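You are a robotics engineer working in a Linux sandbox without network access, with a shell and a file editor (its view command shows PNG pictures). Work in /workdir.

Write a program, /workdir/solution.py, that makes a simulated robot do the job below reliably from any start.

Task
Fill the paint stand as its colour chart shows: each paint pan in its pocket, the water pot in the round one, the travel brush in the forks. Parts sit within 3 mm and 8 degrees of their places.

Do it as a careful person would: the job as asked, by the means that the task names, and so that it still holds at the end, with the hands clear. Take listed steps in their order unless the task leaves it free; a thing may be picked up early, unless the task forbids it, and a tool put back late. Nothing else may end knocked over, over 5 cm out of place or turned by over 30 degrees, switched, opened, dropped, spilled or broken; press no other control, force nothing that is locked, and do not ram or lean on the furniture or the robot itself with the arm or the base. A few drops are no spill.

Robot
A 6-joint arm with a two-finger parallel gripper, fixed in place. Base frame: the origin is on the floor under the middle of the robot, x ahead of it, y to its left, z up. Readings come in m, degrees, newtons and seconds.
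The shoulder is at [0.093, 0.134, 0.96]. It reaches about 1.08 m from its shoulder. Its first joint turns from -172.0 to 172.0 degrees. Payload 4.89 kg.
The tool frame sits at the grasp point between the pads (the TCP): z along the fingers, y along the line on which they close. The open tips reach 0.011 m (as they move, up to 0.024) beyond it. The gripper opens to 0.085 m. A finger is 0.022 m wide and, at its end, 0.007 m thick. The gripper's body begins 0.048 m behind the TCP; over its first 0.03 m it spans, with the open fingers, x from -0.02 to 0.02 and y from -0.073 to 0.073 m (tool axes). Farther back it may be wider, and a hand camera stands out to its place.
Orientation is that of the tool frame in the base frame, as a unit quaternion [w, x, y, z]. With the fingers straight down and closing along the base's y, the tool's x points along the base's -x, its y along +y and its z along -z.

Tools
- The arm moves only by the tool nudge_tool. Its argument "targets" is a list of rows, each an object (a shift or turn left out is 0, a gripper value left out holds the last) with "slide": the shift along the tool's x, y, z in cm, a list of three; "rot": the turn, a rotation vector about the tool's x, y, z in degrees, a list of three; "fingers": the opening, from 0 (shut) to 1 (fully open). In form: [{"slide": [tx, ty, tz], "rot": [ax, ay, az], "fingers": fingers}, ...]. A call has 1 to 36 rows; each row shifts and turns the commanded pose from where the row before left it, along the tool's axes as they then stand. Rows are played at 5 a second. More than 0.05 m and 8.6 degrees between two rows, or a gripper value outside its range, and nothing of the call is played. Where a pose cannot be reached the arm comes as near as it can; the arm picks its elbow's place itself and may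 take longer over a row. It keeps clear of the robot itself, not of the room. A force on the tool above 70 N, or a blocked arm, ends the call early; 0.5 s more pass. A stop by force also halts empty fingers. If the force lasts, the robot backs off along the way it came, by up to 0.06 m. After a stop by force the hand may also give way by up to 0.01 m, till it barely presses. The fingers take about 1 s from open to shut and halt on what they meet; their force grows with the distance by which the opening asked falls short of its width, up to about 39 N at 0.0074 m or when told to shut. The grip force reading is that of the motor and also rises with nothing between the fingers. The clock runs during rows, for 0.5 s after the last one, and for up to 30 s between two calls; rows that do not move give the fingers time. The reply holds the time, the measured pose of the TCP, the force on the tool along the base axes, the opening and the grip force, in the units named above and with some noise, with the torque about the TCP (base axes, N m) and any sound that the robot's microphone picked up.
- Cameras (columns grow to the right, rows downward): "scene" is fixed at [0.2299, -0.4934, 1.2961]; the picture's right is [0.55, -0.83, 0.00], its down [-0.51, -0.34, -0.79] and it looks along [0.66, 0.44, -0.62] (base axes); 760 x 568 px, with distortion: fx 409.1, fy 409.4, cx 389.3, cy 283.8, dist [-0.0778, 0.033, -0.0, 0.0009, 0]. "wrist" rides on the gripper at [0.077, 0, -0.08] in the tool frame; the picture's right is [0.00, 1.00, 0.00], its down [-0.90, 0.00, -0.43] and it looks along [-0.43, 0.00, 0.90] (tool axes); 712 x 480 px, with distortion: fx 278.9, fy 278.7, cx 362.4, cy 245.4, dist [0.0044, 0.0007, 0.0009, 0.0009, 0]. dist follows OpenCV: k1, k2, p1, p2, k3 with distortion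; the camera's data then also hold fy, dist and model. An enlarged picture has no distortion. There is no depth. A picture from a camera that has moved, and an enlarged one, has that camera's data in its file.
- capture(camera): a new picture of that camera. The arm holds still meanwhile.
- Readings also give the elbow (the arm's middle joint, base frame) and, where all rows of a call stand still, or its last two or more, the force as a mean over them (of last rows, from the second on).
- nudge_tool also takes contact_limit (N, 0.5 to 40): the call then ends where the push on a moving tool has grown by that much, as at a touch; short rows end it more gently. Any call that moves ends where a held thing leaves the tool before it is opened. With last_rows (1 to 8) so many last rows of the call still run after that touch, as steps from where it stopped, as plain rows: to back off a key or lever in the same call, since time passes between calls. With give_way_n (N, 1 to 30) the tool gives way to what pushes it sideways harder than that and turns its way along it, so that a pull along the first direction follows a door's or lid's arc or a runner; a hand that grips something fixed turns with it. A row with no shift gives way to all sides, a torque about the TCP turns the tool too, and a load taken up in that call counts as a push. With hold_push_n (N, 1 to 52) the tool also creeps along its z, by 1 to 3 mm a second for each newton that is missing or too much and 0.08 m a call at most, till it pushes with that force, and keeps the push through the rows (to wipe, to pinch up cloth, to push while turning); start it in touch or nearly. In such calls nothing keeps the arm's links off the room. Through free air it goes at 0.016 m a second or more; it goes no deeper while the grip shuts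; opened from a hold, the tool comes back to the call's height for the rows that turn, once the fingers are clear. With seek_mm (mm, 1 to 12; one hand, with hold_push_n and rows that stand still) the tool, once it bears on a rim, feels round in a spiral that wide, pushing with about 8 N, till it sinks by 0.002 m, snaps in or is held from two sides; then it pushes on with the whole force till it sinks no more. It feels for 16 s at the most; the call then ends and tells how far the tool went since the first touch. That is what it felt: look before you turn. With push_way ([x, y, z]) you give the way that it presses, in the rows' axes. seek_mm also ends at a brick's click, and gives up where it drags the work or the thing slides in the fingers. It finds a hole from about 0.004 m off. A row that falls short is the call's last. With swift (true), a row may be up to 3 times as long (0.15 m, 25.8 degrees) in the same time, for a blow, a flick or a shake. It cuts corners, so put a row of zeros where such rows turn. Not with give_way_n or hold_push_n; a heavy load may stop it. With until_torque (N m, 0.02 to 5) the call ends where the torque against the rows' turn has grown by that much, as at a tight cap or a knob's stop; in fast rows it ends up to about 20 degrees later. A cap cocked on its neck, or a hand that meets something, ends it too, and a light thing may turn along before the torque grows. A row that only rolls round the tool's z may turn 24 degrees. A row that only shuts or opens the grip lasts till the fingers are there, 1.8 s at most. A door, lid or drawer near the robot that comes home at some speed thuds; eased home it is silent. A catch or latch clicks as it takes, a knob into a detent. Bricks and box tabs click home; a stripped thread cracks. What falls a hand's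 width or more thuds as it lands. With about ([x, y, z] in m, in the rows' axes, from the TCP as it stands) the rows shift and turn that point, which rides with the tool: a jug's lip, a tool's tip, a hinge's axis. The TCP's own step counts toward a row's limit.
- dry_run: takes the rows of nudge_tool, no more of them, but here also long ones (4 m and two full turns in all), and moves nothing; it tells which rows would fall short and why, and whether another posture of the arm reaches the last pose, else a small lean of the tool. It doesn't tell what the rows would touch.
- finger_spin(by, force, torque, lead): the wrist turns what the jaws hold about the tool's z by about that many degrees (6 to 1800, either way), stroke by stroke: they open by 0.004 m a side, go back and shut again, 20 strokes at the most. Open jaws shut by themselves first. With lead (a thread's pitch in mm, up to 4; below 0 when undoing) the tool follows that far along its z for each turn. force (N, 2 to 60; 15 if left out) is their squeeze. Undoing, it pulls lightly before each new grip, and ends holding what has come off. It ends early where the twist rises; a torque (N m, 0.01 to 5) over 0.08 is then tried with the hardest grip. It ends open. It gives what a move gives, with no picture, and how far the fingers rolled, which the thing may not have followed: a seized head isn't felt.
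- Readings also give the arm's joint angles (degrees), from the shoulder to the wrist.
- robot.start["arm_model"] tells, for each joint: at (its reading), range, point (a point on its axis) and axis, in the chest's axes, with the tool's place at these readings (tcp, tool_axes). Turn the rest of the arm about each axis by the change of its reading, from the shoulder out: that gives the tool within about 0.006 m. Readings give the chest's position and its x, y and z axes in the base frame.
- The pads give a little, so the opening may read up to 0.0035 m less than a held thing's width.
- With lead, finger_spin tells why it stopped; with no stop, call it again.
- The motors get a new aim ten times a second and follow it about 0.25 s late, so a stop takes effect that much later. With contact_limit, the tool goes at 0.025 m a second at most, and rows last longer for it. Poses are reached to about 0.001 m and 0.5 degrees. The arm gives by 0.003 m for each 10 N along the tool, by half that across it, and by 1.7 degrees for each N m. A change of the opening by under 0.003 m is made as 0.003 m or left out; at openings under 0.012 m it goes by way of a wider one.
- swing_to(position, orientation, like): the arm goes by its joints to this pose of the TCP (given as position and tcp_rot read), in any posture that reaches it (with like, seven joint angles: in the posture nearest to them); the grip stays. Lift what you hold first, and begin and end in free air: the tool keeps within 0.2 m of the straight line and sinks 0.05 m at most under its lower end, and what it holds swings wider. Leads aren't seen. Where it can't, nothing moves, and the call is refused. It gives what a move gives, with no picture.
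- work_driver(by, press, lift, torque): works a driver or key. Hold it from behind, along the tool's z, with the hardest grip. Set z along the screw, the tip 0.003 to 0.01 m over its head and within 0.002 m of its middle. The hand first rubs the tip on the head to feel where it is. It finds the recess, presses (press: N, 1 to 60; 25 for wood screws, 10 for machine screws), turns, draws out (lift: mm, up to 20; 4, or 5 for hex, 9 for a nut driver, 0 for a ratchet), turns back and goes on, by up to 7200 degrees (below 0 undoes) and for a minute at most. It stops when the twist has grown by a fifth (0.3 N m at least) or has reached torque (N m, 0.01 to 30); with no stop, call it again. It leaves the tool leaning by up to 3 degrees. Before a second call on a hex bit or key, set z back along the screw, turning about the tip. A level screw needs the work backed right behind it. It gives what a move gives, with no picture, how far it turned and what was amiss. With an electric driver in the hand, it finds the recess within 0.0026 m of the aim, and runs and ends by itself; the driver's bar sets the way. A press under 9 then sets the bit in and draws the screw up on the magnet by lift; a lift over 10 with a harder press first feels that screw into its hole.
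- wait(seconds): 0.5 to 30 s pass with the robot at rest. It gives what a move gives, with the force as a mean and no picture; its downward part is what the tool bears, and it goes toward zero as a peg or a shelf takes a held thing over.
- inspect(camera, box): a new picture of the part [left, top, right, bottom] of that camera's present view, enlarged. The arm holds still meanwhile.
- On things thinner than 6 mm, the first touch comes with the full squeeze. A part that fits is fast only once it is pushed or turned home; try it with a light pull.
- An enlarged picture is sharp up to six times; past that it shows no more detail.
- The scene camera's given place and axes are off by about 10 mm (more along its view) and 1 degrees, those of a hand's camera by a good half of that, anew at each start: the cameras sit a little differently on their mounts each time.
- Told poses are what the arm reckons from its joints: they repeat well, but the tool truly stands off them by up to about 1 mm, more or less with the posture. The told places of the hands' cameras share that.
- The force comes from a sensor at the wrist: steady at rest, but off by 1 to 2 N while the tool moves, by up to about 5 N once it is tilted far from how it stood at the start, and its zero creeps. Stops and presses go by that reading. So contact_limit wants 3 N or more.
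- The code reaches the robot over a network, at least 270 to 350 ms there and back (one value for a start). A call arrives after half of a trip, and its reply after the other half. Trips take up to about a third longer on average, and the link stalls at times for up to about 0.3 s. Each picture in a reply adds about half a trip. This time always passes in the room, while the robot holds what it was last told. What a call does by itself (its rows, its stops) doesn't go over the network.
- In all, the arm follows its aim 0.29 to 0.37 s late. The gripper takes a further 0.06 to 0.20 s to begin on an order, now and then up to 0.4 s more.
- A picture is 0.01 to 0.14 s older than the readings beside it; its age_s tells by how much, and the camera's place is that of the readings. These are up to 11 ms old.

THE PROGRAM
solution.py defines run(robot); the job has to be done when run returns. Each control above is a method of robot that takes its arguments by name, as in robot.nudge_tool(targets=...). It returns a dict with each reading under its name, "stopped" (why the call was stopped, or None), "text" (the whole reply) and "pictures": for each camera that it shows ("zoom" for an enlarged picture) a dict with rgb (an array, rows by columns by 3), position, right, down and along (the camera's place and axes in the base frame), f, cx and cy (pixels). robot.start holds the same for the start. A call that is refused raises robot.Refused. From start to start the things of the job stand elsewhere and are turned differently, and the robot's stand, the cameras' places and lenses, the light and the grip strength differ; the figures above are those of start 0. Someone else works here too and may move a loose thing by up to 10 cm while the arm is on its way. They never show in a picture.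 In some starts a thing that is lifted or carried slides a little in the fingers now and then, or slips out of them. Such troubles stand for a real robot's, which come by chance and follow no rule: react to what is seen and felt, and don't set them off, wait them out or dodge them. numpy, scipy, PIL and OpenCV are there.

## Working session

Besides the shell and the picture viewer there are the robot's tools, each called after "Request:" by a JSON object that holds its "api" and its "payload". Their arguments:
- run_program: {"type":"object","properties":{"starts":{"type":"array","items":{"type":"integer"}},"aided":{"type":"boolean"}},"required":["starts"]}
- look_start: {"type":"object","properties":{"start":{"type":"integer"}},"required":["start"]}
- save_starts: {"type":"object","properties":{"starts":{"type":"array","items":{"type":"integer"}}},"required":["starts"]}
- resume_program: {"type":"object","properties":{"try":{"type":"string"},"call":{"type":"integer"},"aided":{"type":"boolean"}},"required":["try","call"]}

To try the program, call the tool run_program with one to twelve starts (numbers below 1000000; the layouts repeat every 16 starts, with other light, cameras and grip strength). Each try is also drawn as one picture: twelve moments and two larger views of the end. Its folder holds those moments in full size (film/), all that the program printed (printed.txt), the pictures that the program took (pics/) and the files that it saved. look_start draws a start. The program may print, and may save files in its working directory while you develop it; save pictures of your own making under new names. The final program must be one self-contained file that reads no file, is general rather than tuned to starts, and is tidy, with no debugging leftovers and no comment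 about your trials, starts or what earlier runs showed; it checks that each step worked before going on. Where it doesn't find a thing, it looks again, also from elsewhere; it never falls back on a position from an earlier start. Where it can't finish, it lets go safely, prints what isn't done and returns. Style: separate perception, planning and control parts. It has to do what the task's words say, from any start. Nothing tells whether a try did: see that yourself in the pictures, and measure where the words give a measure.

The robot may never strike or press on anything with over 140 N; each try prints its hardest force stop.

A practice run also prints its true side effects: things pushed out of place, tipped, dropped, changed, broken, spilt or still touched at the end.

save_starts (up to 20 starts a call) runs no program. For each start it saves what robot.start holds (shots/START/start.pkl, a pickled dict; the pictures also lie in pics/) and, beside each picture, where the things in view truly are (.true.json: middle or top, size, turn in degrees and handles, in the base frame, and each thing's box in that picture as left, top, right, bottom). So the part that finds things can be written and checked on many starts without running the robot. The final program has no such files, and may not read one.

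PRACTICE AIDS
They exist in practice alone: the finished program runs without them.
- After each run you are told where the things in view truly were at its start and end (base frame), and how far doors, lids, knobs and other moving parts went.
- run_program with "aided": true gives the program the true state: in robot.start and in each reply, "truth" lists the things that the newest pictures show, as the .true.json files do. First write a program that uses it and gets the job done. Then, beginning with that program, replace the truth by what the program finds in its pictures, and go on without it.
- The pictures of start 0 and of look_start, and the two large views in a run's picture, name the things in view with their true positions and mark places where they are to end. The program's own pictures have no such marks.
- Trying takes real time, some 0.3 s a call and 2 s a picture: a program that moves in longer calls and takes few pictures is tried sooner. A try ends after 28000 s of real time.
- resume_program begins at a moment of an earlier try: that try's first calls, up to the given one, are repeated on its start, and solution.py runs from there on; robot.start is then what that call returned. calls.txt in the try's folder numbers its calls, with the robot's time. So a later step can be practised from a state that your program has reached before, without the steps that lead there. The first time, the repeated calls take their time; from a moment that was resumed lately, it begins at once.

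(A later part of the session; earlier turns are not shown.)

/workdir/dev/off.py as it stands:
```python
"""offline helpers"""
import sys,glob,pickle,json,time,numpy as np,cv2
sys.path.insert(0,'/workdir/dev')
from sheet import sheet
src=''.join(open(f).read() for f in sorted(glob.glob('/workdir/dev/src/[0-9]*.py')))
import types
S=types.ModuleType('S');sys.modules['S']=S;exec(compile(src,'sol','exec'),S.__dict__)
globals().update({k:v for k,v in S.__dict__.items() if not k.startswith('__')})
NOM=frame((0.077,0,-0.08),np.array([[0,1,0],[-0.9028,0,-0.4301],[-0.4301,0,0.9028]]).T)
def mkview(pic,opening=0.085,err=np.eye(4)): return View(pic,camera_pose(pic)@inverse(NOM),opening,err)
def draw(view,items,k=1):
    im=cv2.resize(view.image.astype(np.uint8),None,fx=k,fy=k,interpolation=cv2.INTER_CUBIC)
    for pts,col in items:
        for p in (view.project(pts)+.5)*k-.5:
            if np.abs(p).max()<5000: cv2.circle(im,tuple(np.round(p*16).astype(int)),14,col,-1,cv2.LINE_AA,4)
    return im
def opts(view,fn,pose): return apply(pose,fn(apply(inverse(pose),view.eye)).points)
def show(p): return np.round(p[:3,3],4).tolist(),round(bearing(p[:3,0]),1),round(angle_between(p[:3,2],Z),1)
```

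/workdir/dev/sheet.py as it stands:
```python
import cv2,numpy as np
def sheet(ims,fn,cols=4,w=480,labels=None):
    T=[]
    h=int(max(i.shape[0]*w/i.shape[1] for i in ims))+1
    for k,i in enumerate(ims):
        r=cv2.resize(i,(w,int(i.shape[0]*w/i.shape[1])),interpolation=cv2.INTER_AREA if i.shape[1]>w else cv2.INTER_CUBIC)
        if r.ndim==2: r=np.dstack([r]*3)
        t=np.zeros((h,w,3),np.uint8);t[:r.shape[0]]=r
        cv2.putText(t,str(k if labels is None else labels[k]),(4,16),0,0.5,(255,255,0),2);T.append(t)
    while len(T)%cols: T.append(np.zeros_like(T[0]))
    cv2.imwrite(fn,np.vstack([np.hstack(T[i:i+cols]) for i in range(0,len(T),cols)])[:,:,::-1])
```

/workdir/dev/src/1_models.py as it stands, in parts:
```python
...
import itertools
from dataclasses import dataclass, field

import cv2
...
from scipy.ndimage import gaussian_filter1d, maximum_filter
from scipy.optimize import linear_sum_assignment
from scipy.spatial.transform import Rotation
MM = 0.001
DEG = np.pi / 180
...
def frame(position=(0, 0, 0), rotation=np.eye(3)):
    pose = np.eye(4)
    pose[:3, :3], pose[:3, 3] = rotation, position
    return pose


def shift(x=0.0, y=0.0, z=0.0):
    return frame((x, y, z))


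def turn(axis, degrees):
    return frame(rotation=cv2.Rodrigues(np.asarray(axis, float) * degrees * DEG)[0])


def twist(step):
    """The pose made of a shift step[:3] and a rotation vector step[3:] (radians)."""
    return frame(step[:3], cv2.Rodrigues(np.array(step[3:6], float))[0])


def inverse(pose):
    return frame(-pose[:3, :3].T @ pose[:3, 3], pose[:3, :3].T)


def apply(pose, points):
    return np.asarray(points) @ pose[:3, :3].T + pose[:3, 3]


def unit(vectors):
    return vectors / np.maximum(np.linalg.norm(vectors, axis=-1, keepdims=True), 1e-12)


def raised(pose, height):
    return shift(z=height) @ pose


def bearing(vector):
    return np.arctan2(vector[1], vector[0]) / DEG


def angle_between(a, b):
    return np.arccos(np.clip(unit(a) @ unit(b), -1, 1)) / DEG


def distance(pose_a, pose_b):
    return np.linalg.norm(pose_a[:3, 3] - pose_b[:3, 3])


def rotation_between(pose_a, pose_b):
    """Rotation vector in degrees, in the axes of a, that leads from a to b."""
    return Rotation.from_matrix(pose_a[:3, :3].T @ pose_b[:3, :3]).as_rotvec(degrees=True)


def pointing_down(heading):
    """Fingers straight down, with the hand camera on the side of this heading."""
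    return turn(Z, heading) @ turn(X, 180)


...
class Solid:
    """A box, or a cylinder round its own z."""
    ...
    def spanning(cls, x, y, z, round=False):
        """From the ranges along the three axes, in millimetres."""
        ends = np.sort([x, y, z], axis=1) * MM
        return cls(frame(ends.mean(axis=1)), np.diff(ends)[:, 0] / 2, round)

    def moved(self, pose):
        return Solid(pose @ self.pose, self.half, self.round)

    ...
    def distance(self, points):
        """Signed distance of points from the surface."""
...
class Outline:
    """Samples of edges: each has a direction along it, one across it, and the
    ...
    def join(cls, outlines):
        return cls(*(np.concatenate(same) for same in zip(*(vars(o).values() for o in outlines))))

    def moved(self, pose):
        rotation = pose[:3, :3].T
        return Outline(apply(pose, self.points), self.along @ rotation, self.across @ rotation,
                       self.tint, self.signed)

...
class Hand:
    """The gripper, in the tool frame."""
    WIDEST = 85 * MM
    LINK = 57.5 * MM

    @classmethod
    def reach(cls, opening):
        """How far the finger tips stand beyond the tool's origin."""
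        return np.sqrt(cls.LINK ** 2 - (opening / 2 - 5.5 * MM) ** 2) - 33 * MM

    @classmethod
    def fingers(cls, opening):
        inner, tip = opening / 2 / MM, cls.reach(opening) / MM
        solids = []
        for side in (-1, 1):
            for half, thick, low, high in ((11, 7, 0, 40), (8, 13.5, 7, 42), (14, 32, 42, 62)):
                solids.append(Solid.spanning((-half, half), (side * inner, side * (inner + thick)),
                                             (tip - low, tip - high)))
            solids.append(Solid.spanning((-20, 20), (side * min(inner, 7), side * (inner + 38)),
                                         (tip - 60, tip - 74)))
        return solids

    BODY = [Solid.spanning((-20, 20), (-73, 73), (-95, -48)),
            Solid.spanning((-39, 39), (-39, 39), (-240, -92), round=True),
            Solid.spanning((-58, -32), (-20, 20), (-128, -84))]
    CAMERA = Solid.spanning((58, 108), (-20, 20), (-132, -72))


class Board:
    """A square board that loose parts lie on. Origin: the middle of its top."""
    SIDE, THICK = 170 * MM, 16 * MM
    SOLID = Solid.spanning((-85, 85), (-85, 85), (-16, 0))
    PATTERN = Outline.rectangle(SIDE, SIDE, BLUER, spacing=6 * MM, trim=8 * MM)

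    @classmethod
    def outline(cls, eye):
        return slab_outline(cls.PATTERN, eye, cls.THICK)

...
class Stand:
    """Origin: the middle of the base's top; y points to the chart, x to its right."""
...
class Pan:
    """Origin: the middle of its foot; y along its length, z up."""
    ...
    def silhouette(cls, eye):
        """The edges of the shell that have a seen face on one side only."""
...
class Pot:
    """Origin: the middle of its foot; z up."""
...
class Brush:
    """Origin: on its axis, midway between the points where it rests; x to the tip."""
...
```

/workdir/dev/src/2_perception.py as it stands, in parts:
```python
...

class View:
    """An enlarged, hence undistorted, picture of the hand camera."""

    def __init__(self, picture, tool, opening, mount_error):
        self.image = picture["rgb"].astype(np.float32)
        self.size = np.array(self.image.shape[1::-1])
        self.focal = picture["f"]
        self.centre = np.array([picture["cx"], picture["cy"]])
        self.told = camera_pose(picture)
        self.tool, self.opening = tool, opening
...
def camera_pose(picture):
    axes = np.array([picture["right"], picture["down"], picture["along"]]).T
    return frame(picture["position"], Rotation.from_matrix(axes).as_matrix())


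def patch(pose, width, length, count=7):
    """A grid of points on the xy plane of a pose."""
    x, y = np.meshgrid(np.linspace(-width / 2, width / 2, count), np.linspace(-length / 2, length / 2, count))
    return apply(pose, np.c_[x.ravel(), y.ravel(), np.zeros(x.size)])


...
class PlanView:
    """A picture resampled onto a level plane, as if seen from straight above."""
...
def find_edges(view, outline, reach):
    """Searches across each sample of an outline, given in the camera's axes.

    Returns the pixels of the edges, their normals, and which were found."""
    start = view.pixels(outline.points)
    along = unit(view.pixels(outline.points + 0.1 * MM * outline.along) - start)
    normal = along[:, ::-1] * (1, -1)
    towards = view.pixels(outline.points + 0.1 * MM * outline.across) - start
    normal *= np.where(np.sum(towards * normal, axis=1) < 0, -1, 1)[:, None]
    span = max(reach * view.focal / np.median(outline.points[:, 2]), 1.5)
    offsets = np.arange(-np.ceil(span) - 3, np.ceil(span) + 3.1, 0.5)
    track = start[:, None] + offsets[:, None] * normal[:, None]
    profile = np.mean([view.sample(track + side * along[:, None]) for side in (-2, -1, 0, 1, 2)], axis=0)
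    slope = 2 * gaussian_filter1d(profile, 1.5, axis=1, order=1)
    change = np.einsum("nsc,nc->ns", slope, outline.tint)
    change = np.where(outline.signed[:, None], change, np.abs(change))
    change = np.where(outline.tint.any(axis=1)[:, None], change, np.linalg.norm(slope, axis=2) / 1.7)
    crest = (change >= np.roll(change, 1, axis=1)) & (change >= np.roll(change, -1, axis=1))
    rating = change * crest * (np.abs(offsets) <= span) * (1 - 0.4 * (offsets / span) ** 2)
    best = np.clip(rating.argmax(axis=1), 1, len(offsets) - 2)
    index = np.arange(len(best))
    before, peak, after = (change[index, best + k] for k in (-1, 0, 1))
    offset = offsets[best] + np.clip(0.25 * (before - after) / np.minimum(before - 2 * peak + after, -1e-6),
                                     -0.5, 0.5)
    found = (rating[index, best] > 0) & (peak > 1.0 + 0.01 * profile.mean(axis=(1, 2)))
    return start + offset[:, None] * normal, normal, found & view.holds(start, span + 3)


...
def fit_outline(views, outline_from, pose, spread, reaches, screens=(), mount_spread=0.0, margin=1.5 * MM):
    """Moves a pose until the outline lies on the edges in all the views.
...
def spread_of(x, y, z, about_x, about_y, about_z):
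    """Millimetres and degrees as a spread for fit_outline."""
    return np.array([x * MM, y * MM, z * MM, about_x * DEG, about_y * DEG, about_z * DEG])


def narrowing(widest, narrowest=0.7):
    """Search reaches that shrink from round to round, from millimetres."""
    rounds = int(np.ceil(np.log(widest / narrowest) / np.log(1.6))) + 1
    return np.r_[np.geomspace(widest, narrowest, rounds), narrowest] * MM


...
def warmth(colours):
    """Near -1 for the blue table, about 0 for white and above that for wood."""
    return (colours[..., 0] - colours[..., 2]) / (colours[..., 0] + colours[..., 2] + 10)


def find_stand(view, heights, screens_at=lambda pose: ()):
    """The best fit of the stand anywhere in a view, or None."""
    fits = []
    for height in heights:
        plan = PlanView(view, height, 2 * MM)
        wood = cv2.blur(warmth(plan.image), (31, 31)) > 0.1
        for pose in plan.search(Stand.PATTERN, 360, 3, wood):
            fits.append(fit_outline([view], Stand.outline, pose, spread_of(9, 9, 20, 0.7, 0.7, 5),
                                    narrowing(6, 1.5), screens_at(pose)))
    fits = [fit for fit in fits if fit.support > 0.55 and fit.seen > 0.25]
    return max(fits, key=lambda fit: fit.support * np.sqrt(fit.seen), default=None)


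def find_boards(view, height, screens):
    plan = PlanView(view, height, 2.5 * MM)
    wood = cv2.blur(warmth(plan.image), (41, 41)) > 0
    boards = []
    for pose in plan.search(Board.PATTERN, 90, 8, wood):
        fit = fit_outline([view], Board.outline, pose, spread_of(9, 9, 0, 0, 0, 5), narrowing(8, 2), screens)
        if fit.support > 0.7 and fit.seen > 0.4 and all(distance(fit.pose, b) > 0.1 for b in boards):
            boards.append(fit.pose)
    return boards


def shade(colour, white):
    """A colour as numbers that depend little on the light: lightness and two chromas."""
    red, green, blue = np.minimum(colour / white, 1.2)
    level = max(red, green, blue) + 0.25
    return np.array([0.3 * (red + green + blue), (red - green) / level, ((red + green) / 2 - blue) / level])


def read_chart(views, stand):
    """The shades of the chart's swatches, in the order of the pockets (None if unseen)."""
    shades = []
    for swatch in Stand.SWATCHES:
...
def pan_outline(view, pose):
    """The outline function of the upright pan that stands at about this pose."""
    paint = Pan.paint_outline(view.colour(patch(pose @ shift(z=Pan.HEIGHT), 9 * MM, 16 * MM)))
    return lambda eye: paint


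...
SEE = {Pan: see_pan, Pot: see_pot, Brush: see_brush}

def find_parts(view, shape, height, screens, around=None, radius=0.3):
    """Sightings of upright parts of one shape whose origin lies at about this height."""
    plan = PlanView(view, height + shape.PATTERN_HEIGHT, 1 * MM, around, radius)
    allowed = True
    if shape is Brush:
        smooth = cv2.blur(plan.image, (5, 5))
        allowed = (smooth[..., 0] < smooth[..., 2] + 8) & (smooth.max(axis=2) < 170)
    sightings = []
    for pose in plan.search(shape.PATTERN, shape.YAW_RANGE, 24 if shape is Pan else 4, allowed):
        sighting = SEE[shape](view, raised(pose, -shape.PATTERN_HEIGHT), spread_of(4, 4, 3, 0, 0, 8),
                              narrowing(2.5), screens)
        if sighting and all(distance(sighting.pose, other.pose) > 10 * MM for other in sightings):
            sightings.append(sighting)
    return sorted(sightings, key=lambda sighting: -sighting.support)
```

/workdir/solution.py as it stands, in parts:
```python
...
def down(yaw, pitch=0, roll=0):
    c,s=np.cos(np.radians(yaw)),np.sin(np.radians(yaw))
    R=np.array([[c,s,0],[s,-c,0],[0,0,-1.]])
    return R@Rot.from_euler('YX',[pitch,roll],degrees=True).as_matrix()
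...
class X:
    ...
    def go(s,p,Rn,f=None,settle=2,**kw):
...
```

```bash
cd /workdir; python3 - <<'E'
p='dev/src/2_perception.py';s=open(p).read()
s=s.replace("""    slope = 2 * gaussian_filter1d(profile, 1.5, axis=1, order=1)
""","""    level = profile.mean(axis=(1, 2), keepdims=True) + 1
    light = level * (profile / level) ** GAMMA / GAMMA
    slope = 2 * gaussian_filter1d(light, 1.5, axis=1, order=1)
""").replace("0.01 * profile.mean(axis=(1, 2)))","0.01 * level.ravel())")
s=s.replace("""class View:
    \"\"\"An enl""","""GAMMA = 2.0


class View:
    \"\"\"An enl""")
a=s.index("def find_stand(");b=s.index("def find_boards(")
s=s[:a]+'''def find_stand(view, heights, screens_at=lambda pose: ()):
    """The pose of the stand, wherever it is in a view, or None."""
    fits = []
    for height in heights:
        plan = PlanView(view, height, 2 * MM)
        wood = cv2.blur(warmth(plan.image), (31, 31)) > 0.1
        for pose in plan.search(Stand.PATTERN, 360, 3, wood):
            fits.append(fit_outline([view], Stand.outline, pose, spread_of(9, 9, 20, 0.7, 0.7, 5),
                                    narrowing(6, 1.2), screens_at(pose)))
    fits = [fit for fit in fits if fit.support > 0.7 and fit.seen > 0.25]
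    return max(fits, key=lambda fit: fit.support * np.sqrt(fit.seen)).pose if fits else None


def calibrate(views, stands):
    """The fit of the stand and of the camera's mount to views from different sides.

    stands: the stand's pose as each view alone gives it."""
    def disagreement(steps):
        mount, stand = twist(steps[:6]), stands[0] @ twist(steps[6:])
        gaps = [inverse(stand) @ view.pose @ mount @ inverse(view.pose) @ seen
                for view, seen in zip(views, stands)]
        return np.concatenate([np.r_[gap[:3, 3] / MM, 2 * rotation_between(np.eye(4), gap)] for gap in gaps])

    steps = least_squares(disagreement, np.zeros(12), x_scale=MM, loss="soft_l1").x
    for view in views:
        view.pose = view.pose @ twist(steps[:6])
    fit = fit_outline(views, Stand.outline, stands[0] @ twist(steps[6:]), spread_of(9, 9, 9, 1, 1, 2),
                      narrowing(2.5), mount_spread=spread_of(5, 5, 5, 1, 1, 1))
    for view in views:
        view.pose = view.pose @ fit.mount_step
    return fit


'''+s[b:]
a=s.index("def find_parts(")
s=s[:a]+'''def find_parts(view, shape, height, rest_heights, screens, around=None, radius=0.3):
    """Sightings of upright parts of one shape whose origin lies at about this height.

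    rest_heights(pose): the heights at which such a part could rest at that place."""
    plan = PlanView(view, height + shape.PATTERN_HEIGHT, 1 * MM, around, radius)
    allowed = True
    if shape is Brush:
        smooth = cv2.blur(plan.image, (5, 5))
        allowed = (smooth[..., 0] < smooth[..., 2] + 8) & (smooth.max(axis=2) < 170)
    sightings = []
    for pose in plan.search(shape.PATTERN, shape.YAW_RANGE, 24 if shape is Pan else 4, allowed):
        rough = SEE[shape](view, raised(pose, -shape.PATTERN_HEIGHT), spread_of(9, 9, 15, 0, 0, 8),
                           narrowing(2.5), screens)
        if rough is None or any(distance(rough.pose, other.pose) < 12 * MM for other in sightings):
            continue
        rest = min(rest_heights(rough.pose), key=lambda z: abs(z - rough.pose[2, 3]))
        ray = apply(rough.pose, shape.PATTERN_HEIGHT * Z) - view.eye
        resting = frame(ray * (rest - rough.pose[2, 3]) / ray[2]) @ rough.pose
        fine = SEE[shape](view, resting, spread_of(2, 2, 0, 0, 0, 3), narrowing(1.2), screens)
        sightings.append(fine if fine and distance(resting, rough.pose) < 0.035 * np.linalg.norm(ray) else rough)
    return sorted(sightings, key=lambda sighting: -sighting.support)


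def see_in_hand(view, shape, expected):
    """The pose of a held part, which may have slid or pivoted between the pads; or None."""
    tool_axes = frame(expected[:3, 3], view.tool[:3, :3])
    upright = inverse(tool_axes) @ expected

    def fit_from(x, z, pitch, spread, reach):
        start = tool_axes @ shift(x, 0, z) @ turn(Y, pitch)
        paint = pan_outline(view, start @ upright) if shape is Pan else None

        def outline_from(eye):
            eye = apply(inverse(upright), eye)
            outline = Outline.join([paint(eye), Pan.silhouette(eye)]) if paint else shape.outline(eye)
            return outline.moved(upright)
        fit = fit_outline([view], outline_from, start, spread, narrowing(reach, 0.4), margin=0.2 * MM)
        fit.pose = fit.pose @ upright
        return fit

    best = fit_from(0, 0, 0, spread_of(2, 1, 0.3, 0.3, 0.7, 0.7), 1.5)
    if best.support < 0.85:
        starts = itertools.product(np.arange(-9, 10, 4.5) * MM, (0, 4 * MM), (0, -12, 12))
        loose = [fit_from(*start, spread_of(4, 1, 3, 0.5, 10, 1), 3) for start in starts]
        best = max([best] + loose, key=lambda fit: fit.support * (fit.seen > 0.3))
    return best.pose if best.support > 0.6 else None
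'''
open(p,'w').write(s)
p='dev/src/1_models.py';s=open(p).read()
s=s.replace("import linear_sum_assignment","import least_squares, linear_sum_assignment").replace("from dataclasses import dataclass, field","from dataclasses import dataclass, field\nfrom functools import lru_cache")
s=s.replace("""    CAMERA = Solid.spanning((58, 108), (-20, 20), (-132, -72))
""","""    CAMERA = Solid.spanning((58, 108), (-20, 20), (-132, -72))

    @classmethod
    @lru_cache
    def skin(cls, opening):
        \"\"\"Points on the hand, and the extra room that each one is to be given.\"\"\"
        fingers = cls.fingers(opening)
        fine = np.vstack([solid.skin(4 * MM) for solid in fingers[:2] + fingers[4:6]])
        coarse = np.vstack([solid.skin(11 * MM)
                            for solid in fingers[2:4] + fingers[6:] + cls.BODY + [cls.CAMERA]])
        return np.vstack([fine, coarse]), np.r_[np.zeros(len(fine)), np.full(len(coarse), 3 * MM)]
""")
open(p,'w').write(s)
E
cat > dev/src/3_planning.py <<'E'


# =============================================================================
# Planning
# =============================================================================

class Chain:
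    """What the arm can reach, from the model that the robot gives of itself."""

    def __init__(self, start):
        model = start["arm_model"]
        points, axes = np.array(model["point"]), np.array(model["axis"])
        side = axes[1]
        upper, fore = (np.linalg.norm(np.cross(b - a, side)) for a, b in (points[[1, 3]], points[[3, 4]]))
        self.base = np.array(start["chest position"]) + points[0] + points[1, 2] * Z
        self.offset = (points[5] - points[0]) @ side
        self.forward = abs((points[6] - points[5]) @ axes[5])
        self.hand = (np.array(model["tcp"]) - points[5]) @ axes[6]
        self.stretch = upper + fore
        self.roll_limit = model["range"][6][1] - 2.0

    def wrist(self, position, direction):
        """The reach left over, and the tool's x at the middle of the last joint's range."""
        centre = position - self.hand * direction - self.base
        swing = np.arctan2(centre[1], centre[0]) - np.arcsin(min(self.offset / np.hypot(*centre[:2]), 1))
        side = np.array([-np.sin(swing), np.cos(swing), 0])
        outward = unit(np.cross(direction, side))
        return self.stretch - np.linalg.norm(centre - self.forward * outward - self.offset * side), -outward

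    def slack(self, tool):
        return self.wrist(tool[:3, 3], tool[:3, 2])[0]

    def roll(self, tool):
        """The angle of the last joint."""
        middle = self.wrist(tool[:3, 3], tool[:3, 2])[1]
        return np.arctan2(tool[:3, 0] @ np.cross(tool[:3, 2], middle), tool[:3, 0] @ middle) / DEG

    def reaches(self, tool, slack=6 * MM):
        return self.slack(tool) > slack and abs(self.roll(tool)) < self.roll_limit

    def tool_at(self, position, direction, roll):
        middle = self.wrist(position, direction)[1]
        return frame(position, np.c_[middle, np.cross(direction, middle), direction]) @ turn(Z, roll)

    def between(self, start, goal, share):
        """A pose on the way from start to goal, on which the last joint turns evenly."""
        mixed = start + share * (goal - start)
        roll = self.roll(start) + share * (self.roll(goal) - self.roll(start))
        return self.tool_at(mixed[:3, 3], unit(mixed[:3, 2]), roll)

    def eased(self, tool, slack=8 * MM):
        """The pose itself, or with the fingers leaning outward as far as the reach asks."""
        position, direction = tool[:3, 3], tool[:3, 2]
        outward = unit((position - self.base) * (1, 1, 0))
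        while self.wrist(position, direction)[0] < slack and direction @ outward < 0.7:
            direction = unit(direction + DEG * outward)
        return self.tool_at(position, direction, np.clip(self.roll(tool), -self.roll_limit, self.roll_limit))


@dataclass(eq=False)
class Part:
    name: str
    shape: type
    seat: np.ndarray                # its place in the stand's frame
    shade: np.ndarray = None
    pose: np.ndarray = None         # None while it is not known where it is
    seated: bool = False


class Scene:
    """What is known of the things on the table."""

    def __init__(self, stand, shades):
        self.stand = stand
        self.table = stand[2, 3] - Stand.THICK
        self.boards, self.rests = [], []
        sunk = shift(z=-Stand.POCKET_DEPTH)
        self.parts = [Part(f"pan {k % 5 + 1} of the {('back', 'front')[k // 5]} row", Pan, pocket @ sunk, shade)
                      for k, (pocket, shade) in enumerate(zip(Stand.POCKETS, shades))]
        self.parts += [Part("the water pot", Pot, Stand.ROUND_POCKET @ sunk),
                       Part("the travel brush", Brush, Stand.BRUSH_SEAT)]

    def move_stand(self, stand):
        for part in self.parts:
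            if part.seated:
                part.pose = stand @ inverse(self.stand) @ part.pose
        self.stand = stand

    def chart(self):
        return Stand.CHART_SOLID.moved(self.stand)

    def slabs(self):
        return [Stand.BASE_SOLID.moved(self.stand)] + [Board.SOLID.moved(board) for board in self.boards]

    def obstacles(self, without=()):
        table = Solid(shift(z=self.table - 0.1), np.array([3, 3, 0.1]))
        forks = [fork.moved(self.stand) for fork in Stand.FORK_SOLIDS]
        parts = [part.shape.SOLID.moved(part.pose) for part in self.parts
                 if part.pose is not None and part not in without]
        return [table, self.chart()] + self.slabs() + forks + self.rests + parts

    def surface(self, point):
        """The height of the table, board or stand's base under a point."""
        for slab in self.slabs():
            local = apply(inverse(slab.pose), point)
            if np.all(np.abs(local[:2]) < slab.half[:2]):
                return apply(slab.pose, (local[0], local[1], slab.half[2]))[2]
        return self.table

    def rest_heights(self, shape, pose):
        surface = self.surface(pose[:3, 3])
        if shape is Brush:
            return [surface + Brush.RADIUS] + [surface + Brush.REST_HEIGHT] * int(surface > self.table)
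        sunk = [part.seat for part in self.parts if part.shape is shape
                and np.linalg.norm((self.stand @ part.seat - pose)[:2, 3]) < 5 * MM]
        return [surface] + [(self.stand @ seat)[2, 3] for seat in sunk]

    def seat_error(self, part, pose):
        """How far a pose is from the part's place: the shift in the stand's axes, and the angle."""
        local = inverse(self.stand @ part.seat) @ pose
        angle = angle_between(local[:3, 0], X) if part.shape is Brush else angle_between(local[:3, 2], Z)
        if part.shape is Pan:
            angle = max(angle, 90 - abs(90 - angle_between(local[:3, 1], Y)))
        return local[:3, 3], angle


def clearance(tools, opening, solids, load=None, enough=0.03):
    """The least room between the solids and the hand (with its load) at any of the poses."""
    points, extra = Hand.skin(round(opening, 3))
    if load is not None:
        carried = load.skin(5 * MM)
        points, extra = np.vstack([points, carried]), np.r_[extra, np.zeros(len(carried))]
    points, extra = np.vstack([apply(tool, points) for tool in tools]), np.tile(extra, len(tools))
    least = enough
    for solid in solids:
        corners = solid.corners()
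        near = np.all((points > corners.min(axis=0) - enough) & (points < corners.max(axis=0) + enough), axis=1)
        if near.any():
            least = min(least, np.min(solid.distance(points[near]) - extra[near]))
    return least


def route(chain, start, goal, opening, solids, load=None):
    """Waypoints to a goal: up, across at the lowest height that is clear, and down."""
    count = int(distance(start, goal) / 0.02 + abs(chain.roll(goal) - chain.roll(start)) / 10) + 2
    lowest = max(start[2, 3], goal[2, 3])
    for height in lowest + np.arange(0, 0.2, 0.012):
        ends = [chain.eased(raised(end, height - end[2, 3])) if height > end[2, 3] + MM else end
                for end in (start, goal)]
        way = [chain.between(*ends, share) for share in np.linspace(0, 1, count)]
        wanted = min(10 * MM, max(clearance(ends, opening, solids, load), 2 * MM))
        if clearance(way, opening, solids, load) >= wanted:
            break
    return ends + [goal]


# --- where to look from ------------------------------------------------------

def viewpoint(chain, mount, target, direction, roll, away):
    """A tool pose from which the camera has a target in the clear part of its picture."""
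    sight = mount[:3, 3] + away * unit(mount[:3, :3] @ (0, -0.3, 1))
    tool = frame(target)
    for _ in range(3):
        tool = chain.tool_at(tool[:3, 3], direction, roll)
        tool[:3, 3] = target - tool[:3, :3] @ sight
    return tool


def overhead_viewpoint(chain, mount, target, away, roll=0.0):
    """The most upright viewpoint within reach."""
    outward = unit((target - chain.base) * (1, 1, 0))
    for lean in np.arange(0, 45, 2) * DEG:
        tool = viewpoint(chain, mount, target, np.sin(lean) * outward - np.cos(lean) * Z, roll, away)
        if chain.reaches(tool, 12 * MM):
            return tool
    return None


def calibration_viewpoints(chain, mount, stand, count=6):
    """Viewpoints of the stand that between them pin down the camera's mount best."""
    leans = [-Z] + [apply(turn(Z, around) @ turn(Y, lean), -Z)
                    for lean in (12, 24) for around in range(0, 360, 45)]
    candidates = []
    for direction, roll in itertools.product(leans, range(-150, 151, 50)):
        tool = viewpoint(chain, mount, apply(stand, 0.015 * Y), direction, roll, 0.27)
        camera = inverse(stand) @ tool @ mount
        if (chain.reaches(tool, 15 * MM) and unit(apply(inverse(Stand.CHART), camera[:3, 3]))[2] > 0.1
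                and clearance([tool], Hand.WIDEST, [Stand.CHART_SOLID.moved(stand)], enough=0.04) > 0.03):
            rotation = camera[:3, :3]
            lever = np.cross(camera[:3, 3], rotation.T).T
            slopes = np.c_[np.block([[rotation, lever], [np.zeros((3, 3)), rotation]]), -np.eye(6)]
            slopes /= spread_of(0.2, 0.2, 0.3, 0.15, 0.15, 0.1)[:, None]
            candidates.append((tool, slopes.T @ slopes))
    chosen, known = [], np.diag(1 / np.tile(spread_of(10, 10, 10, 2, 2, 2), 2) ** 2)
    while candidates and len(chosen) < count:
        doubt = [np.diag(np.linalg.inv(known + gain))[[0, 1, 2, 6, 7, 8]].sum() for _, gain in candidates]
        tool, gain = candidates.pop(int(np.argmin(doubt)))
        chosen.append(tool)
        known = known + gain
    return sorted(chosen, key=chain.roll)


# --- how to hold the parts ---------------------------------------------------

HOVER = 35 * MM


@dataclass
class Grip:
    """The ways to hold one shape, in its own frame."""
    width: float            # between the pads
    tips: float             # height of the finger tips
    headings: tuple         # of the camera's side of the hand
    slides: tuple           # along the pads
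    rolls: tuple            # leans of the hand across the pads that do no harm
    turns: tuple            # about its upright, which leave the part as it was
    sinks: float            # how far it goes down between first touch and seat


GRIPS = {Pan: Grip(Pan.WIDTH, 7 * MM, (90, -90), (0, 3 * MM, -3 * MM), (0, 2, -2, 4, -4), (0, 180),
                   Stand.POCKET_DEPTH),
         Pot: Grip(2 * Pot.RADIUS, 15 * MM, range(0, 360, 20), (0,), (0,), range(0, 360, 20),
                   Stand.POCKET_DEPTH),
         Brush: Grip(2 * Brush.RADIUS, -7 * MM, (0, 180), (0,), (0, 4, -4, 8, -8, 13, -13, 18, -18), (0,),
                     8 * MM)}
PITCHES = (0, -3, 3, -6, 6, -10, 10, -15, 15)


@dataclass
class Hold:
    """A way to hold a part: where the finger tips are on it, and how the hand leans."""
    grip: Grip
    heading: float
    slide: float
    pitch: float

    def tool(self, part_pose, roll=0.0):
        tips = shift(z=self.grip.tips) @ pointing_down(self.heading) @ shift(x=self.slide)
        axis = shift(z=min(self.grip.tips, 0))
        lean = turn(Y, self.pitch) @ axis @ turn(X, roll) @ inverse(axis)
        return part_pose @ tips @ lean @ shift(z=-Hand.reach(self.grip.width))

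    def cost(self):
        return 0.25 * abs(self.pitch) + 0.15 * abs(self.slide) / MM


@dataclass
class Stop:
    """One end of a transfer: the pose of the part there, and how the hand meets it."""
    cost: float
    pose: np.ndarray
    roll: float
    opening: float


def best_stop(chain, hold, poses, gaps, solids, rolls):
    """The cheapest way to have the hand at one of the poses of a part, or None."""
    best = None
    for roll, gap, pose in itertools.product(rolls, gaps, poses):
        tool, opening = hold.tool(pose, roll), hold.grip.width + gap
        cost = abs(roll) * (1.0 if hold.grip.tips > 0 else 0.2) + 0.3 * (gaps[0] - gap) / MM
        if (best and cost >= best.cost) or not chain.reaches(tool) \\
                or not chain.reaches(raised(tool, HOVER / 2), 3 * MM):
            continue
        cost += abs(chain.roll(tool)) / 300
        if best and cost >= best.cost:
            continue
        room = clearance([raised(tool, up) for up in (0, 12 * MM, 24 * MM, HOVER)], opening, solids,
                         enough=8 * MM)
        cost += 1.2 * max(4.5 - room / MM, 0)
        if room > 0.7 * MM and (best is None or cost < best.cost):
            best = Stop(cost, pose, roll, opening)
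    return best


def seat_stop(chain, scene, part, hold, stand=None):
    """How to bring a held part into its seat; the seats are spaced to let the fingers in."""
    stand = scene.stand if stand is None else stand
    solids = [solid.moved(stand) for solid in [Stand.CHART_SOLID] + Stand.FORK_SOLIDS]
    seats = [stand @ part.seat @ turn(Z, angle) for angle in hold.grip.turns]
    return best_stop(chain, hold, seats, (5 * MM,), solids, hold.grip.rolls if part.shape is Brush else (0,))


def plan_transfer(chain, scene, part):
    """The hold and the pick with which a part gets to its seat most easily, or None."""
    grip = GRIPS[part.shape]
    solids = [solid for solid in scene.obstacles(without=[part])
              if solid.corners()[:, 2].max() > part.pose[2, 3] + grip.tips - 2 * MM]
    best, least = None, np.inf
    for pitch, slide in itertools.product(PITCHES, grip.slides):
        holds = [Hold(grip, heading, slide, pitch) for heading in grip.headings]
        for hold in holds:
            if hold.cost() >= least:
                break
            if hold is holds[0] or len(grip.turns) == 1:
                place = seat_stop(chain, scene, part, hold)
            if place is None or hold.cost() + place.cost >= least:
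                continue
            pick = best_stop(chain, hold, [part.pose], (10 * MM, 7 * MM, 5 * MM), solids, grip.rolls)
            if pick and hold.cost() + place.cost + pick.cost < least:
                best, least = (hold, pick), hold.cost() + place.cost + pick.cost
    return best
E
cat > dev/src/4_control.py <<'E'


# =============================================================================
# Control
# =============================================================================

class Setback(Exception):
    """A step did not work; what it was for can be tried again."""


class Slipped(Setback):
    """The held part has left the fingers."""


def tool_pose(reading):
    w, x, y, z = reading["tcp_rot"]
    return frame(reading["position"], Rotation.from_quat([x, y, z, w]).as_matrix())


class Arm:
    """Moves the tool and the fingers, and takes pictures with the hand camera."""
    ROW_TIME, MOST_ROWS, MOST_TURN = 0.2, 36, 7.0

    def __init__(self, robot):
        self.robot = robot
        self.chain = Chain(robot.start)
        self.reading = robot.start
        self.pose = tool_pose(robot.start)
        self.lens = robot.start["pictures"]["wrist"]
        self.told_mounts = [inverse(self.pose) @ camera_pose(self.lens)]
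        self.mount_error = np.eye(4)
        self.held_width = None

    @property
    def opening(self):
        return self.reading["gripper_width"]

    @property
    def told_mount(self):
        mean = np.mean(self.told_mounts, axis=0)
        return frame(mean[:3, 3], Rotation.from_matrix(mean[:3, :3]).as_matrix())

    @property
    def mount(self):
        return self.told_mount @ self.mount_error

    def play(self, rows, **options):
        """One call of the arm. Returns whether all of its rows were played."""
        self.reading = self.robot.nudge_tool(targets=rows, **options)
        cut_short = bool(self.reading["stopped"]) or "out of reach" in self.reading["text"]
        if cut_short:
            self.pose = tool_pose(self.reading)
        if self.held_width and self.opening < self.held_width - 2 * MM:
            self.held_width = None
            raise Slipped("it slipped out of the fingers")
        return not cut_short

    def steps_to(self, start, goal, speed):
        """The poses of the rows of one leg, which begins and ends gently if it is fast."""
        turning = np.linalg.norm(rotation_between(start, goal))
        turning = max(turning, abs(self.chain.roll(goal) - self.chain.roll(start))) + 30 * distance(start, goal)
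        count = int(np.ceil(max(distance(start, goal) / (speed * self.ROW_TIME), turning / self.MOST_TURN)))
        paces = np.ones(count) if speed < 0.04 or count < 2 else np.r_[0.4, np.ones(count - 1), 0.6, 0.25]
        return [self.chain.between(start, goal, share) for share in np.cumsum(paces) / paces.sum()]

    def follow(self, waypoints, speed=0.2, guard=None, settle=0):
        """Goes through the waypoints; with a guard, only until that much force is met.

        Returns whether the last one was reached."""
        poses = [self.pose]
        for goal in waypoints:
            if distance(poses[-1], goal) > 0.02 * MM or np.abs(rotation_between(poses[-1], goal)).max() > 0.02:
                poses += self.steps_to(poses[-1], goal, speed)
        poses += [poses[-1]] * settle
        options = {"contact_limit": guard} if guard else {}
        for first in range(0, len(poses) - 1, self.MOST_ROWS):
            chunk = poses[first:first + self.MOST_ROWS + 1]
            rows = [{"slide": (100 * apply(inverse(a), b[:3, 3])).tolist(), "rot": rotation_between(a, b).tolist()}
                    for a, b in zip(chunk, chunk[1:])]
            self.pose = chunk[-1]
            if not self.play(rows, **options):
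                return False
        return True

    def open_to(self, opening):
        self.held_width = None
        self.play([{"fingers": float(min(opening / Hand.WIDEST, 1))}, {}])

    def grasp(self, width):
        """Closes on something of this width. Returns whether that is what the fingers met."""
        self.open_to(max(width - 7 * MM, 0))
        if width - 4 * MM < self.opening < width + 1.5 * MM:
            self.held_width = self.opening
        return self.held_width is not None

    def look(self, points=None, margin=10):
        """A picture enlarged so that it just holds the points; without points, all of it."""
        size = np.array(self.lens["rgb"].shape[1::-1])
        middle, half = size / 2, size / 2
        if points is not None:
            local = apply(inverse(self.pose @ self.mount), points)
            pixels = self.lens["f"] * local[:, :2] / np.maximum(local[:, 2:], 0.02)
            pixels = np.clip(pixels + (self.lens["cx"], self.lens["cy"]), 0, size)
            half = half * np.clip(np.max((np.ptp(pixels, axis=0) + 2 * margin) / size), 1 / 5.5, 1)
            middle = np.clip((pixels.min(axis=0) + pixels.max(axis=0)) / 2, half, size - half)
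        box = [int(round(edge)) for edge in np.r_[middle - half, middle + half]]
        picture = self.robot.inspect(camera="wrist", box=box)["pictures"]["zoom"]
        self.told_mounts.append(inverse(tool_pose(self.reading)) @ camera_pose(picture))
        self.pose = camera_pose(picture) @ inverse(self.told_mount)
        return View(picture, self.pose, self.opening, self.mount_error)
E
cat > dev/src/5_job.py <<'E'


# =============================================================================
# The job
# =============================================================================

BENCH_HEIGHTS = (0.77, 0.73, 0.81)      # at which the stand is sought
LOOKOUTS = [(0.74, -0.04), (0.70, 0.25), (0.70, -0.33), (0.55, 0.0), (0.84, 0.0)]
LOOKOUT_HEIGHT = 1.11


class Job:
    def __init__(self, robot):
        self.arm = Arm(robot)
        self.chain = self.arm.chain
        self.scene = None
        self.load = None                # the held part's solid, in the tool frame

    # --- getting about -------------------------------------------------------

    def travel(self, goal, speed=0.2, settle=1, without=()):
        solids = self.scene.obstacles(without) if self.scene else []
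        waypoints = route(self.chain, self.arm.pose, goal, self.arm.opening, solids, self.load)
        if not self.arm.follow(waypoints, speed, settle=settle):
            raise Setback("the arm was stopped on its way")

    def rise(self, height):
        self.arm.follow([self.chain.eased(raised(self.arm.pose, height))], speed=0.08, settle=1)

    def look_down_on(self, target, radius, away=0.25, roll=0.0):
        tool = overhead_viewpoint(self.chain, self.arm.mount, target, away, roll)
        if tool is None:
            return None
        self.travel(tool)
        return self.arm.look(patch(frame(target), 2 * radius, 2 * radius, 3), margin=0)

    # --- finding things ------------------------------------------------------

    def find_stand(self):
        """Finds the stand, calibrates the camera on it and reads the chart."""
        self.arm.open_to(Hand.WIDEST)
        for x, y in LOOKOUTS:
            self.travel(self.chain.eased(self.chain.tool_at(np.array([x, y, LOOKOUT_HEIGHT]), -Z, 0)))
            overview = self.arm.look()
            for height in BENCH_HEIGHTS:
                stand = find_stand(overview, [height])
                if stand is not None and self.study_stand(stand):
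                    overview.pose = overview.told @ self.arm.mount_error
                    return overview
        raise Setback("the paint stand was not found")

    def study_stand(self, stand):
        self.scene = Scene(stand, [None] * len(Stand.POCKETS))
        views, stands = [], []
        for tool in calibration_viewpoints(self.chain, self.arm.mount, stand):
            self.travel(tool, settle=2)
            views.append(self.arm.look(self.stand_extent(), margin=20))
            stands.append(find_stand(views[-1], [stand[2, 3]]))
            if stands[-1] is None:
                del views[-1], stands[-1]
        if len(views) < 4:
            return False
        fit = calibrate(views, stands)
        shades = read_chart(views, fit.pose)
        if fit.support < 0.8 or any(shade is None for shade in shades):
            return False
        self.arm.mount_error = inverse(views[0].told) @ views[0].pose
        self.scene = Scene(fit.pose, shades)
        return True

    def stand_extent(self):
        swatches = [apply(Stand.CHART @ swatch, 0.016 * Y) for swatch in Stand.SWATCHES]
        return apply(self.scene.stand, np.vstack([Stand.BASE_SOLID.corners(), swatches]))

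    def track_stand(self, view, held=None):
        """Updates the stand's pose from a view. Returns whether it was seen there."""
        scene = self.scene
        screens = [part.shape.SOLID.moved(part.pose) for part in scene.parts if part.pose is not None]
        screens += [self.load.moved(view.tool)] if self.load else []
        fit = fit_outline([view], Stand.outline, scene.stand, spread_of(2, 2, 0.3, 0.15, 0.15, 1),
                          narrowing(2.5, 0.5), screens)
        if fit.support > 0.7:
            scene.move_stand(fit.pose)
        return fit.support > 0.7

    def observe(self, view, shapes=(Pan, Pot, Brush), around=None, radius=0.3, low=False):
        """Updates the poses of the parts that a view shows, and returns those parts."""
        scene, seen = self.scene, []
        for shape in shapes:
            height = scene.table + (0 if low else Board.THICK)
            height += (Brush.RADIUS if low else Brush.REST_HEIGHT) if shape is Brush else 0
            sightings = find_parts(view, shape, height, lambda pose: scene.rest_heights(shape, pose),
                                   [scene.chart()], around, radius)
            parts = [part for part in scene.parts if part.shape is shape]
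            mismatch = np.array([[np.linalg.norm(s.shade - part.shade) if shape is Pan else 0.3 * (1 - s.support)
                                  for s in sightings] for part in parts]).reshape(len(parts), -1)
            for i, k in zip(*linear_sum_assignment(np.minimum(mismatch, 0.3))):
                if mismatch[i, k] < 0.3:
                    self.note(parts[i], sightings[k].pose)
                    seen.append(parts[i])
        return seen

    def note(self, part, pose):
        offset, angle = self.scene.seat_error(part, pose)
        part.pose = pose
        part.seated = np.linalg.norm(offset) < 1.8 * MM and angle < 4

    def survey(self, overview):
        scene = self.scene
        scene.boards = find_boards(overview, scene.table + Board.THICK, [scene.chart()])
        for board in list(scene.boards):
            self.look_at_board(board[:3, 3])
        brush = scene.parts[-1]
        if brush.pose is not None and not brush.seated:
            scene.rests = [rest.moved(brush.pose) for rest in Brush.REST_SOLIDS]

    def look_at_board(self, middle):
        scene = self.scene
        view = self.look_down_on(middle, 0.115)
        if view:
            for board in find_boards(view, scene.table + Board.THICK, [scene.chart()]):
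                scene.boards = [b for b in scene.boards if distance(b, board) > 0.14] + [board]
            self.observe(view)

    def search(self, part, near):
        """Looks for a part: first near a point, then all round the stand."""
        scene = self.scene
        part.pose, part.seated = None, False
        self.arm.open_to(Hand.WIDEST)
        spots = [scene.stand[:3, 3] + (x, y, 0) for x in (-0.08, 0.08) for y in np.arange(-2, 3) * 0.2]
        spots = [near] + sorted(spots, key=lambda spot: np.linalg.norm(spot - near))
        for spot in spots:
            view = self.look_down_on(np.r_[spot[:2], scene.table + Board.THICK], 0.125, away=0.27)
            if view and (part in self.observe(view) or part in self.observe(view, [part.shape], low=True)):
                return
        raise Setback("it was not found")

    # --- one part ------------------------------------------------------------

    def pick(self, part):
        """Takes a part from where it is, and returns the hold."""
        for _ in range(4):
            plan = plan_transfer(self.chain, self.scene, part)
            if plan is None:
                raise Setback("there is no room or reach to take it")
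            hold, stop = plan
            expected = part.pose
            self.arm.open_to(stop.opening)
            self.travel(self.chain.eased(raised(hold.tool(expected, stop.roll), HOVER), 3 * MM))
            middle = apply(expected, part.shape.SOLID.pose[:3, 3])
            view = self.arm.look(patch(frame(middle), 0.11, 0.11, 3), margin=0)
            low = self.scene.surface(middle) < self.scene.table + Board.THICK / 2
            if part not in self.observe(view, [part.shape], middle, 0.1, low):
                self.rise(0.05)
                self.search(part, middle)
                continue
            part.pose = min((part.pose @ turn(Z, angle) for angle in hold.grip.turns),
                            key=lambda pose: angle_between(pose[:3, 0], expected[:3, 0]))
            if distance(part.pose, expected) < 2.5 * MM and angle_between(part.pose[:3, 0], expected[:3, 0]) < 4:
                break
        else:
            raise Setback("it does not stay where it was seen")
        tool = hold.tool(part.pose, stop.roll)
        self.arm.follow([self.chain.eased(raised(tool, HOVER - 8 * MM), 3 * MM)], speed=0.05)
        if not self.arm.follow([tool], speed=0.025, guard=5, settle=1):
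            raise Setback("the fingers met something on the way down")
        if not self.arm.grasp(hold.grip.width):
            self.arm.open_to(stop.opening)
            raise Setback("the fingers did not close on it")
        held = inverse(hold.tool(np.eye(4), stop.roll if part.shape is Brush else 0))
        self.load, part.pose, part.seated = part.shape.SOLID.moved(held), None, False
        return hold, held

    def place(self, part, hold, held):
        """Puts the held part into its seat and lets go."""
        scene, arm = self.scene, self.arm
        stop = seat_stop(self.chain, scene, part, hold)
        seat = inverse(scene.stand) @ stop.pose
        above = hold.grip.sinks + 11 * MM
        self.rise(HOVER)
        self.travel(raised(hold.tool(stop.pose, stop.roll), above), speed=0.15, settle=3)
        for attempt in range(4):
            close = arm.look(self.load.moved(arm.pose).corners(), margin=14)
            pose = see_in_hand(close, part.shape, arm.pose @ held)
            if pose is None:
                raise Setback("it is not seen between the fingers")
            held = inverse(arm.pose) @ pose
            self.load = part.shape.SOLID.moved(held)
            if not self.track_stand(arm.look(apply(scene.stand @ seat, Stand.BASE_SOLID.corners() * 0.75))):
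                raise Setback("the stand is not where it was")
            target = scene.stand @ seat
            if part.shape is Brush:
                target = target @ turn(X, stop.roll * np.cos(hold.heading * DEG)
                                       - rotation_between(pointing_down(hold.heading), inverse(held))[0]
                                       * np.cos(hold.heading * DEG))
            tool = target @ inverse(held)
            arm.follow([raised(tool, above - 2 * MM), raised(tool, hold.grip.sinks + 2 * MM)], speed=0.03, settle=1)
            arm.follow([raised(tool, -1.5 * MM)], speed=0.006, guard=4)
            left = (tool_pose(arm.reading) - tool)[2, 3]
            print("   left", round(left / MM, 2), arm.reading["force"], arm.reading["stopped"])
            if left < 2 * MM:
                break
            arm.follow([raised(tool, above)], speed=0.03, settle=3)
        else:
            raise Setback("it does not go in")
        arm.open_to(stop.opening)
        self.load = None
        self.rise(HOVER)
        view = arm.look(apply(target, Stand.BASE_SOLID.corners() * 0.6))
        self.track_stand(view)
        sighting = SEE[part.shape](view, scene.stand @ seat, spread_of(2, 2, 0, 0, 0, 3), narrowing(1.5))
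        if sighting:
            self.note(part, sighting.pose)
        if not part.seated:
            raise Setback("it does not sit in its place")

    def fit(self, part):
        near = self.scene.stand[:3, 3]
        for _ in range(4):
            try:
                if part.pose is None:
                    self.search(part, near)
                if not part.seated:
                    self.place(part, *self.pick(part))
                print("placed", part.name)
                return
            except Setback as setback:
                print(f"{part.name}: {setback}")
                near = self.arm.pose[:3, 3]
                if self.arm.held_width:
                    raise
                self.load = None
                self.rise(HOVER)

    def run(self):
        self.survey(self.find_stand())
        for part in self.scene.parts:
            self.fit(part)
        self.rise(0.12)


def run(robot):
    Job(robot).run()
E
cat > dev/tail.py <<'E'


# ---- development logging ----
import pickle as _pk, time as _tm, traceback as _tb
_LOG=[];_T={}
def _r(v,k=1): return np.round(np.asarray(v,float),k).tolist()
def _sh(p): return f"{_r(p[:3,3]*1e3)} yaw {bearing(p[:3,0]):.1f} tilt {angle_between(p[:3,2],Z):.1f}"
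class _Spy:
    def __init__(s,r): s.r=r;s.start=r.start;s.Refused=r.Refused;s.n=0
    def __getattr__(s,k):
        def f(**kw):
            o=getattr(s.r,k)(**kw);s.n+=1
            if 'time' in o:_T['t']=o['time']
            _T['n']=s.n
            if o.get('truth') and k=='inspect': _T['truth']=o['truth']
            if o.get('stopped') or 'out of reach' in o['text'] or 'sound' in o['text'] or 'heard' in o['text']:
                print(f'   [{s.n}]',k,'stopped:',o.get('stopped'),[l for l in o['text'].split('\n') if not l.startswith(('time','position','tcp_rot','torque','joint','elbow','chest','finger_f','mean f','force'))])
            return o
        return f
def _wrap(owner,name,after):
    old=getattr(owner,name) if not isinstance(owner,dict) else owner[name]
    def new(*a,**k):
        r=old(*a,**k);after(r,*a,**k);return r
    if isinstance(owner,dict): owner[name]=new
    else: setattr(owner,name,new)
_N=[0]
def _look(v,arm,*a,**k):
    v.index=len(_LOG)
    ok,png=cv2.imencode('.png',v.image.astype(np.uint8),[cv2.IMWRITE_PNG_COMPRESSION,1])
    _LOG.append(dict(call=_T.get('n'),t=_T.get('t'),focal=v.focal,centre=v.centre,told=v.told,tool=v.tool,opening=v.opening,err=arm.mount_error,truth=_T.get('truth'),notes=[],
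        scene=_snap()))
_JOB=[]
def _snap():
    j=_JOB[0]
    if not j.scene: return None
    return dict(stand=j.scene.stand,table=j.scene.table,boards=list(j.scene.boards),parts=[dict(name=p.name,shape=p.shape.__name__,shade=p.shade,pose=p.pose,seated=p.seated) for p in j.scene.parts])
_wrap(Arm,'look',_look)
def _hand(r,view,shape,exp,*a,**k):
    _LOG[view.index]['notes'].append(('hand',shape.__name__,exp,r))
    if r is not None:
        ax=frame(exp[:3,3],view.tool[:3,:3]);d=inverse(ax)@r@inverse(exp)@ax
        print(f'   [{_T["n"]}] v{view.index} in hand',_r(d[:3,3]*1e3,2),_r(rotation_between(np.eye(4),d)))
_wrap(globals(),'see_in_hand',_hand)
def _cal(r,views,stands): 
    e=inverse(views[0].told)@views[0].pose
    print('calibrated',len(views),'sup',round(r.support,2),_sh(r.pose),'mount',_r(e[:3,3]*1e3),_r(rotation_between(np.eye(4),e),2))
_wrap(globals(),'calibrate',_cal)
_ms=Scene.move_stand
def _ms2(s,st):
    d=inverse(s.stand)@st
    if _T.get('verbose') or np.abs(d[:3,3]).max()>.6e-3: print(f'   [{_T["n"]}] stand step',_r(d[:3,3]*1e3,2),_r(rotation_between(np.eye(4),d),2))
    _ms(s,st)
Scene.move_stand=_ms2
def _pl(r,chain,scene,part,*a,**k):
    print(f'[{_T["n"]}] t={_T["t"]} {part.name}',_sh(part.pose),None if r is None else f'hd {r[0].heading} slide {r[0].slide*1e3:.0f} pitch {r[0].pitch} roll {r[1].roll} open {r[1].opening*1e3:.0f} cost {r[1].cost:.1f}')
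_wrap(globals(),'plan_transfer',_pl)
def _note(r,job,part,pose,*a,**k):
    o,a=job.scene.seat_error(part,pose)
    if np.linalg.norm(o)<.012 and _T.get('last')!=(part.name,part.seated): print('   seat',part.name,_r(o*1e3),round(a,1),part.seated);_T['last']=(part.name,part.seated)
_wrap(Job,'note',_note)
_wrap(Job,'__init__',lambda r,j,*a:_JOB.append(j))
_run=run
def run(robot):
    import sys,io
    _T['verbose']=VERBOSE
    t0=_tm.time();out=sys.stdout;sys.stdout=open('log.txt','w',buffering=1)
    try: _run(_Spy(robot))
    except Exception: _tb.print_exc(file=sys.stdout);print('CRASH',file=out)
    finally:
        _pk.dump(_LOG,open('log.pkl','wb'));sys.stdout=out
        j=_JOB[0];print('seated',sum(p.seated for p in j.scene.parts) if j.scene else None,'real s',int(_tm.time()-t0),'pics',len(_LOG))
E
sed -i '/cv2.imencode/d' dev/tail.py
cat > dev/build.sh <<'E'
#!/bin/bash
cd /workdir; cat dev/src/[0-9]*.py > solution.py
if [ "$1" != final ]; then echo "VERBOSE=${1:-0}" >> solution.py; cat dev/tail.py >> solution.py; fi
python3 -c "import ast;ast.parse(open('/workdir/solution.py').read())"; wc -l solution.py
E
chmod +x dev/build.sh; dev/build.sh 1
cat > dev/t3.py <<'E'
from off import *
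for s in (1,4,10,7):
    st=pickle.load(open(f'/workdir/shots/{s}/start.pkl','rb'));ch=Chain(st)
    T={x['name']:x for x in json.load(open(f'/workdir/shots/{s}/pics/000_scene.true.json'))['things']}
    if s==1: print(vars(ch),ch.roll(tool_pose(st)),st['joint angles'])
    stand=frame(np.r_[T['paint stand']['centre'][:2],.768])@turn(Z,T['paint stand']['yaw'])@shift(y=-.014)
    sc=Scene(stand,[None]*10)
    for p,n in zip(sc.parts,'yellow red purple teal brown orange pink blue green black'.split()):
        t=T[n+' paint pan'];p.pose=frame(np.r_[t['centre'][:2],.766])@turn(Z,t['yaw'])
    t=T['water pot'];sc.parts[10].pose=frame(np.r_[t['centre'][:2],.766])
    t=T['travel brush'];sc.parts[11].pose=frame(np.r_[t['centre'][:2],.7825])@turn(Z,t['yaw'])@shift(x=-.019)
    t0=time.time();V=calibration_viewpoints(ch,NOM,stand);print(s,[(round(ch.roll(v)),round(angle_between(v[:3,2],-Z))) for v in V],round(time.time()-t0,1))
    out=[]
    for p in sc.parts:
        t0=time.time();r=plan_transfer(ch,sc,p)
        out.append(None if r is None else (r[0].heading,r[0].slide*1e3,r[0].pitch,r[1].roll,round(r[1].opening*1e3),round(float(r[1].cost),1),round(time.time()-t0,1)))
    print(out)
E
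cd dev; python3 t3.py
```

```text
1485 solution.pyTraceback (most recent call last):
  File "<string>", line 1, in <module>
    import ast;ast.parse(open('/workdir/solution.py').read())
               ~~~~~~~~~^^^^^^^^^^^^^^^^^^^^^^^^^^^^^^^^^^^^^
    return compile(source, filename, mode, flags,
                   _feature_version=feature_version, optimize=optimize)
  File "<unknown>", line 1021
    if (best and cost >= best.cost) or not chain.reaches(tool) \\
                                                                ^
SyntaxError: unexpected character after line continuation character
Traceback (most recent call last):
  File "/workdir/dev/t3.py", line 1, in <module>
    from off import *
  File "/workdir/dev/off.py", line 7, in <module>
    S=types.ModuleType('S');sys.modules['S']=S;exec(compile(src,'sol','exec'),S.__dict__)
                                                    ~~~~~~~^^^^^^^^^^^^^^^^^^
  File "sol", line 1021
    if (best and cost >= best.cost) or not chain.reaches(tool) \\
                                                                ^
SyntaxError: unexpected character after line continuation character
```

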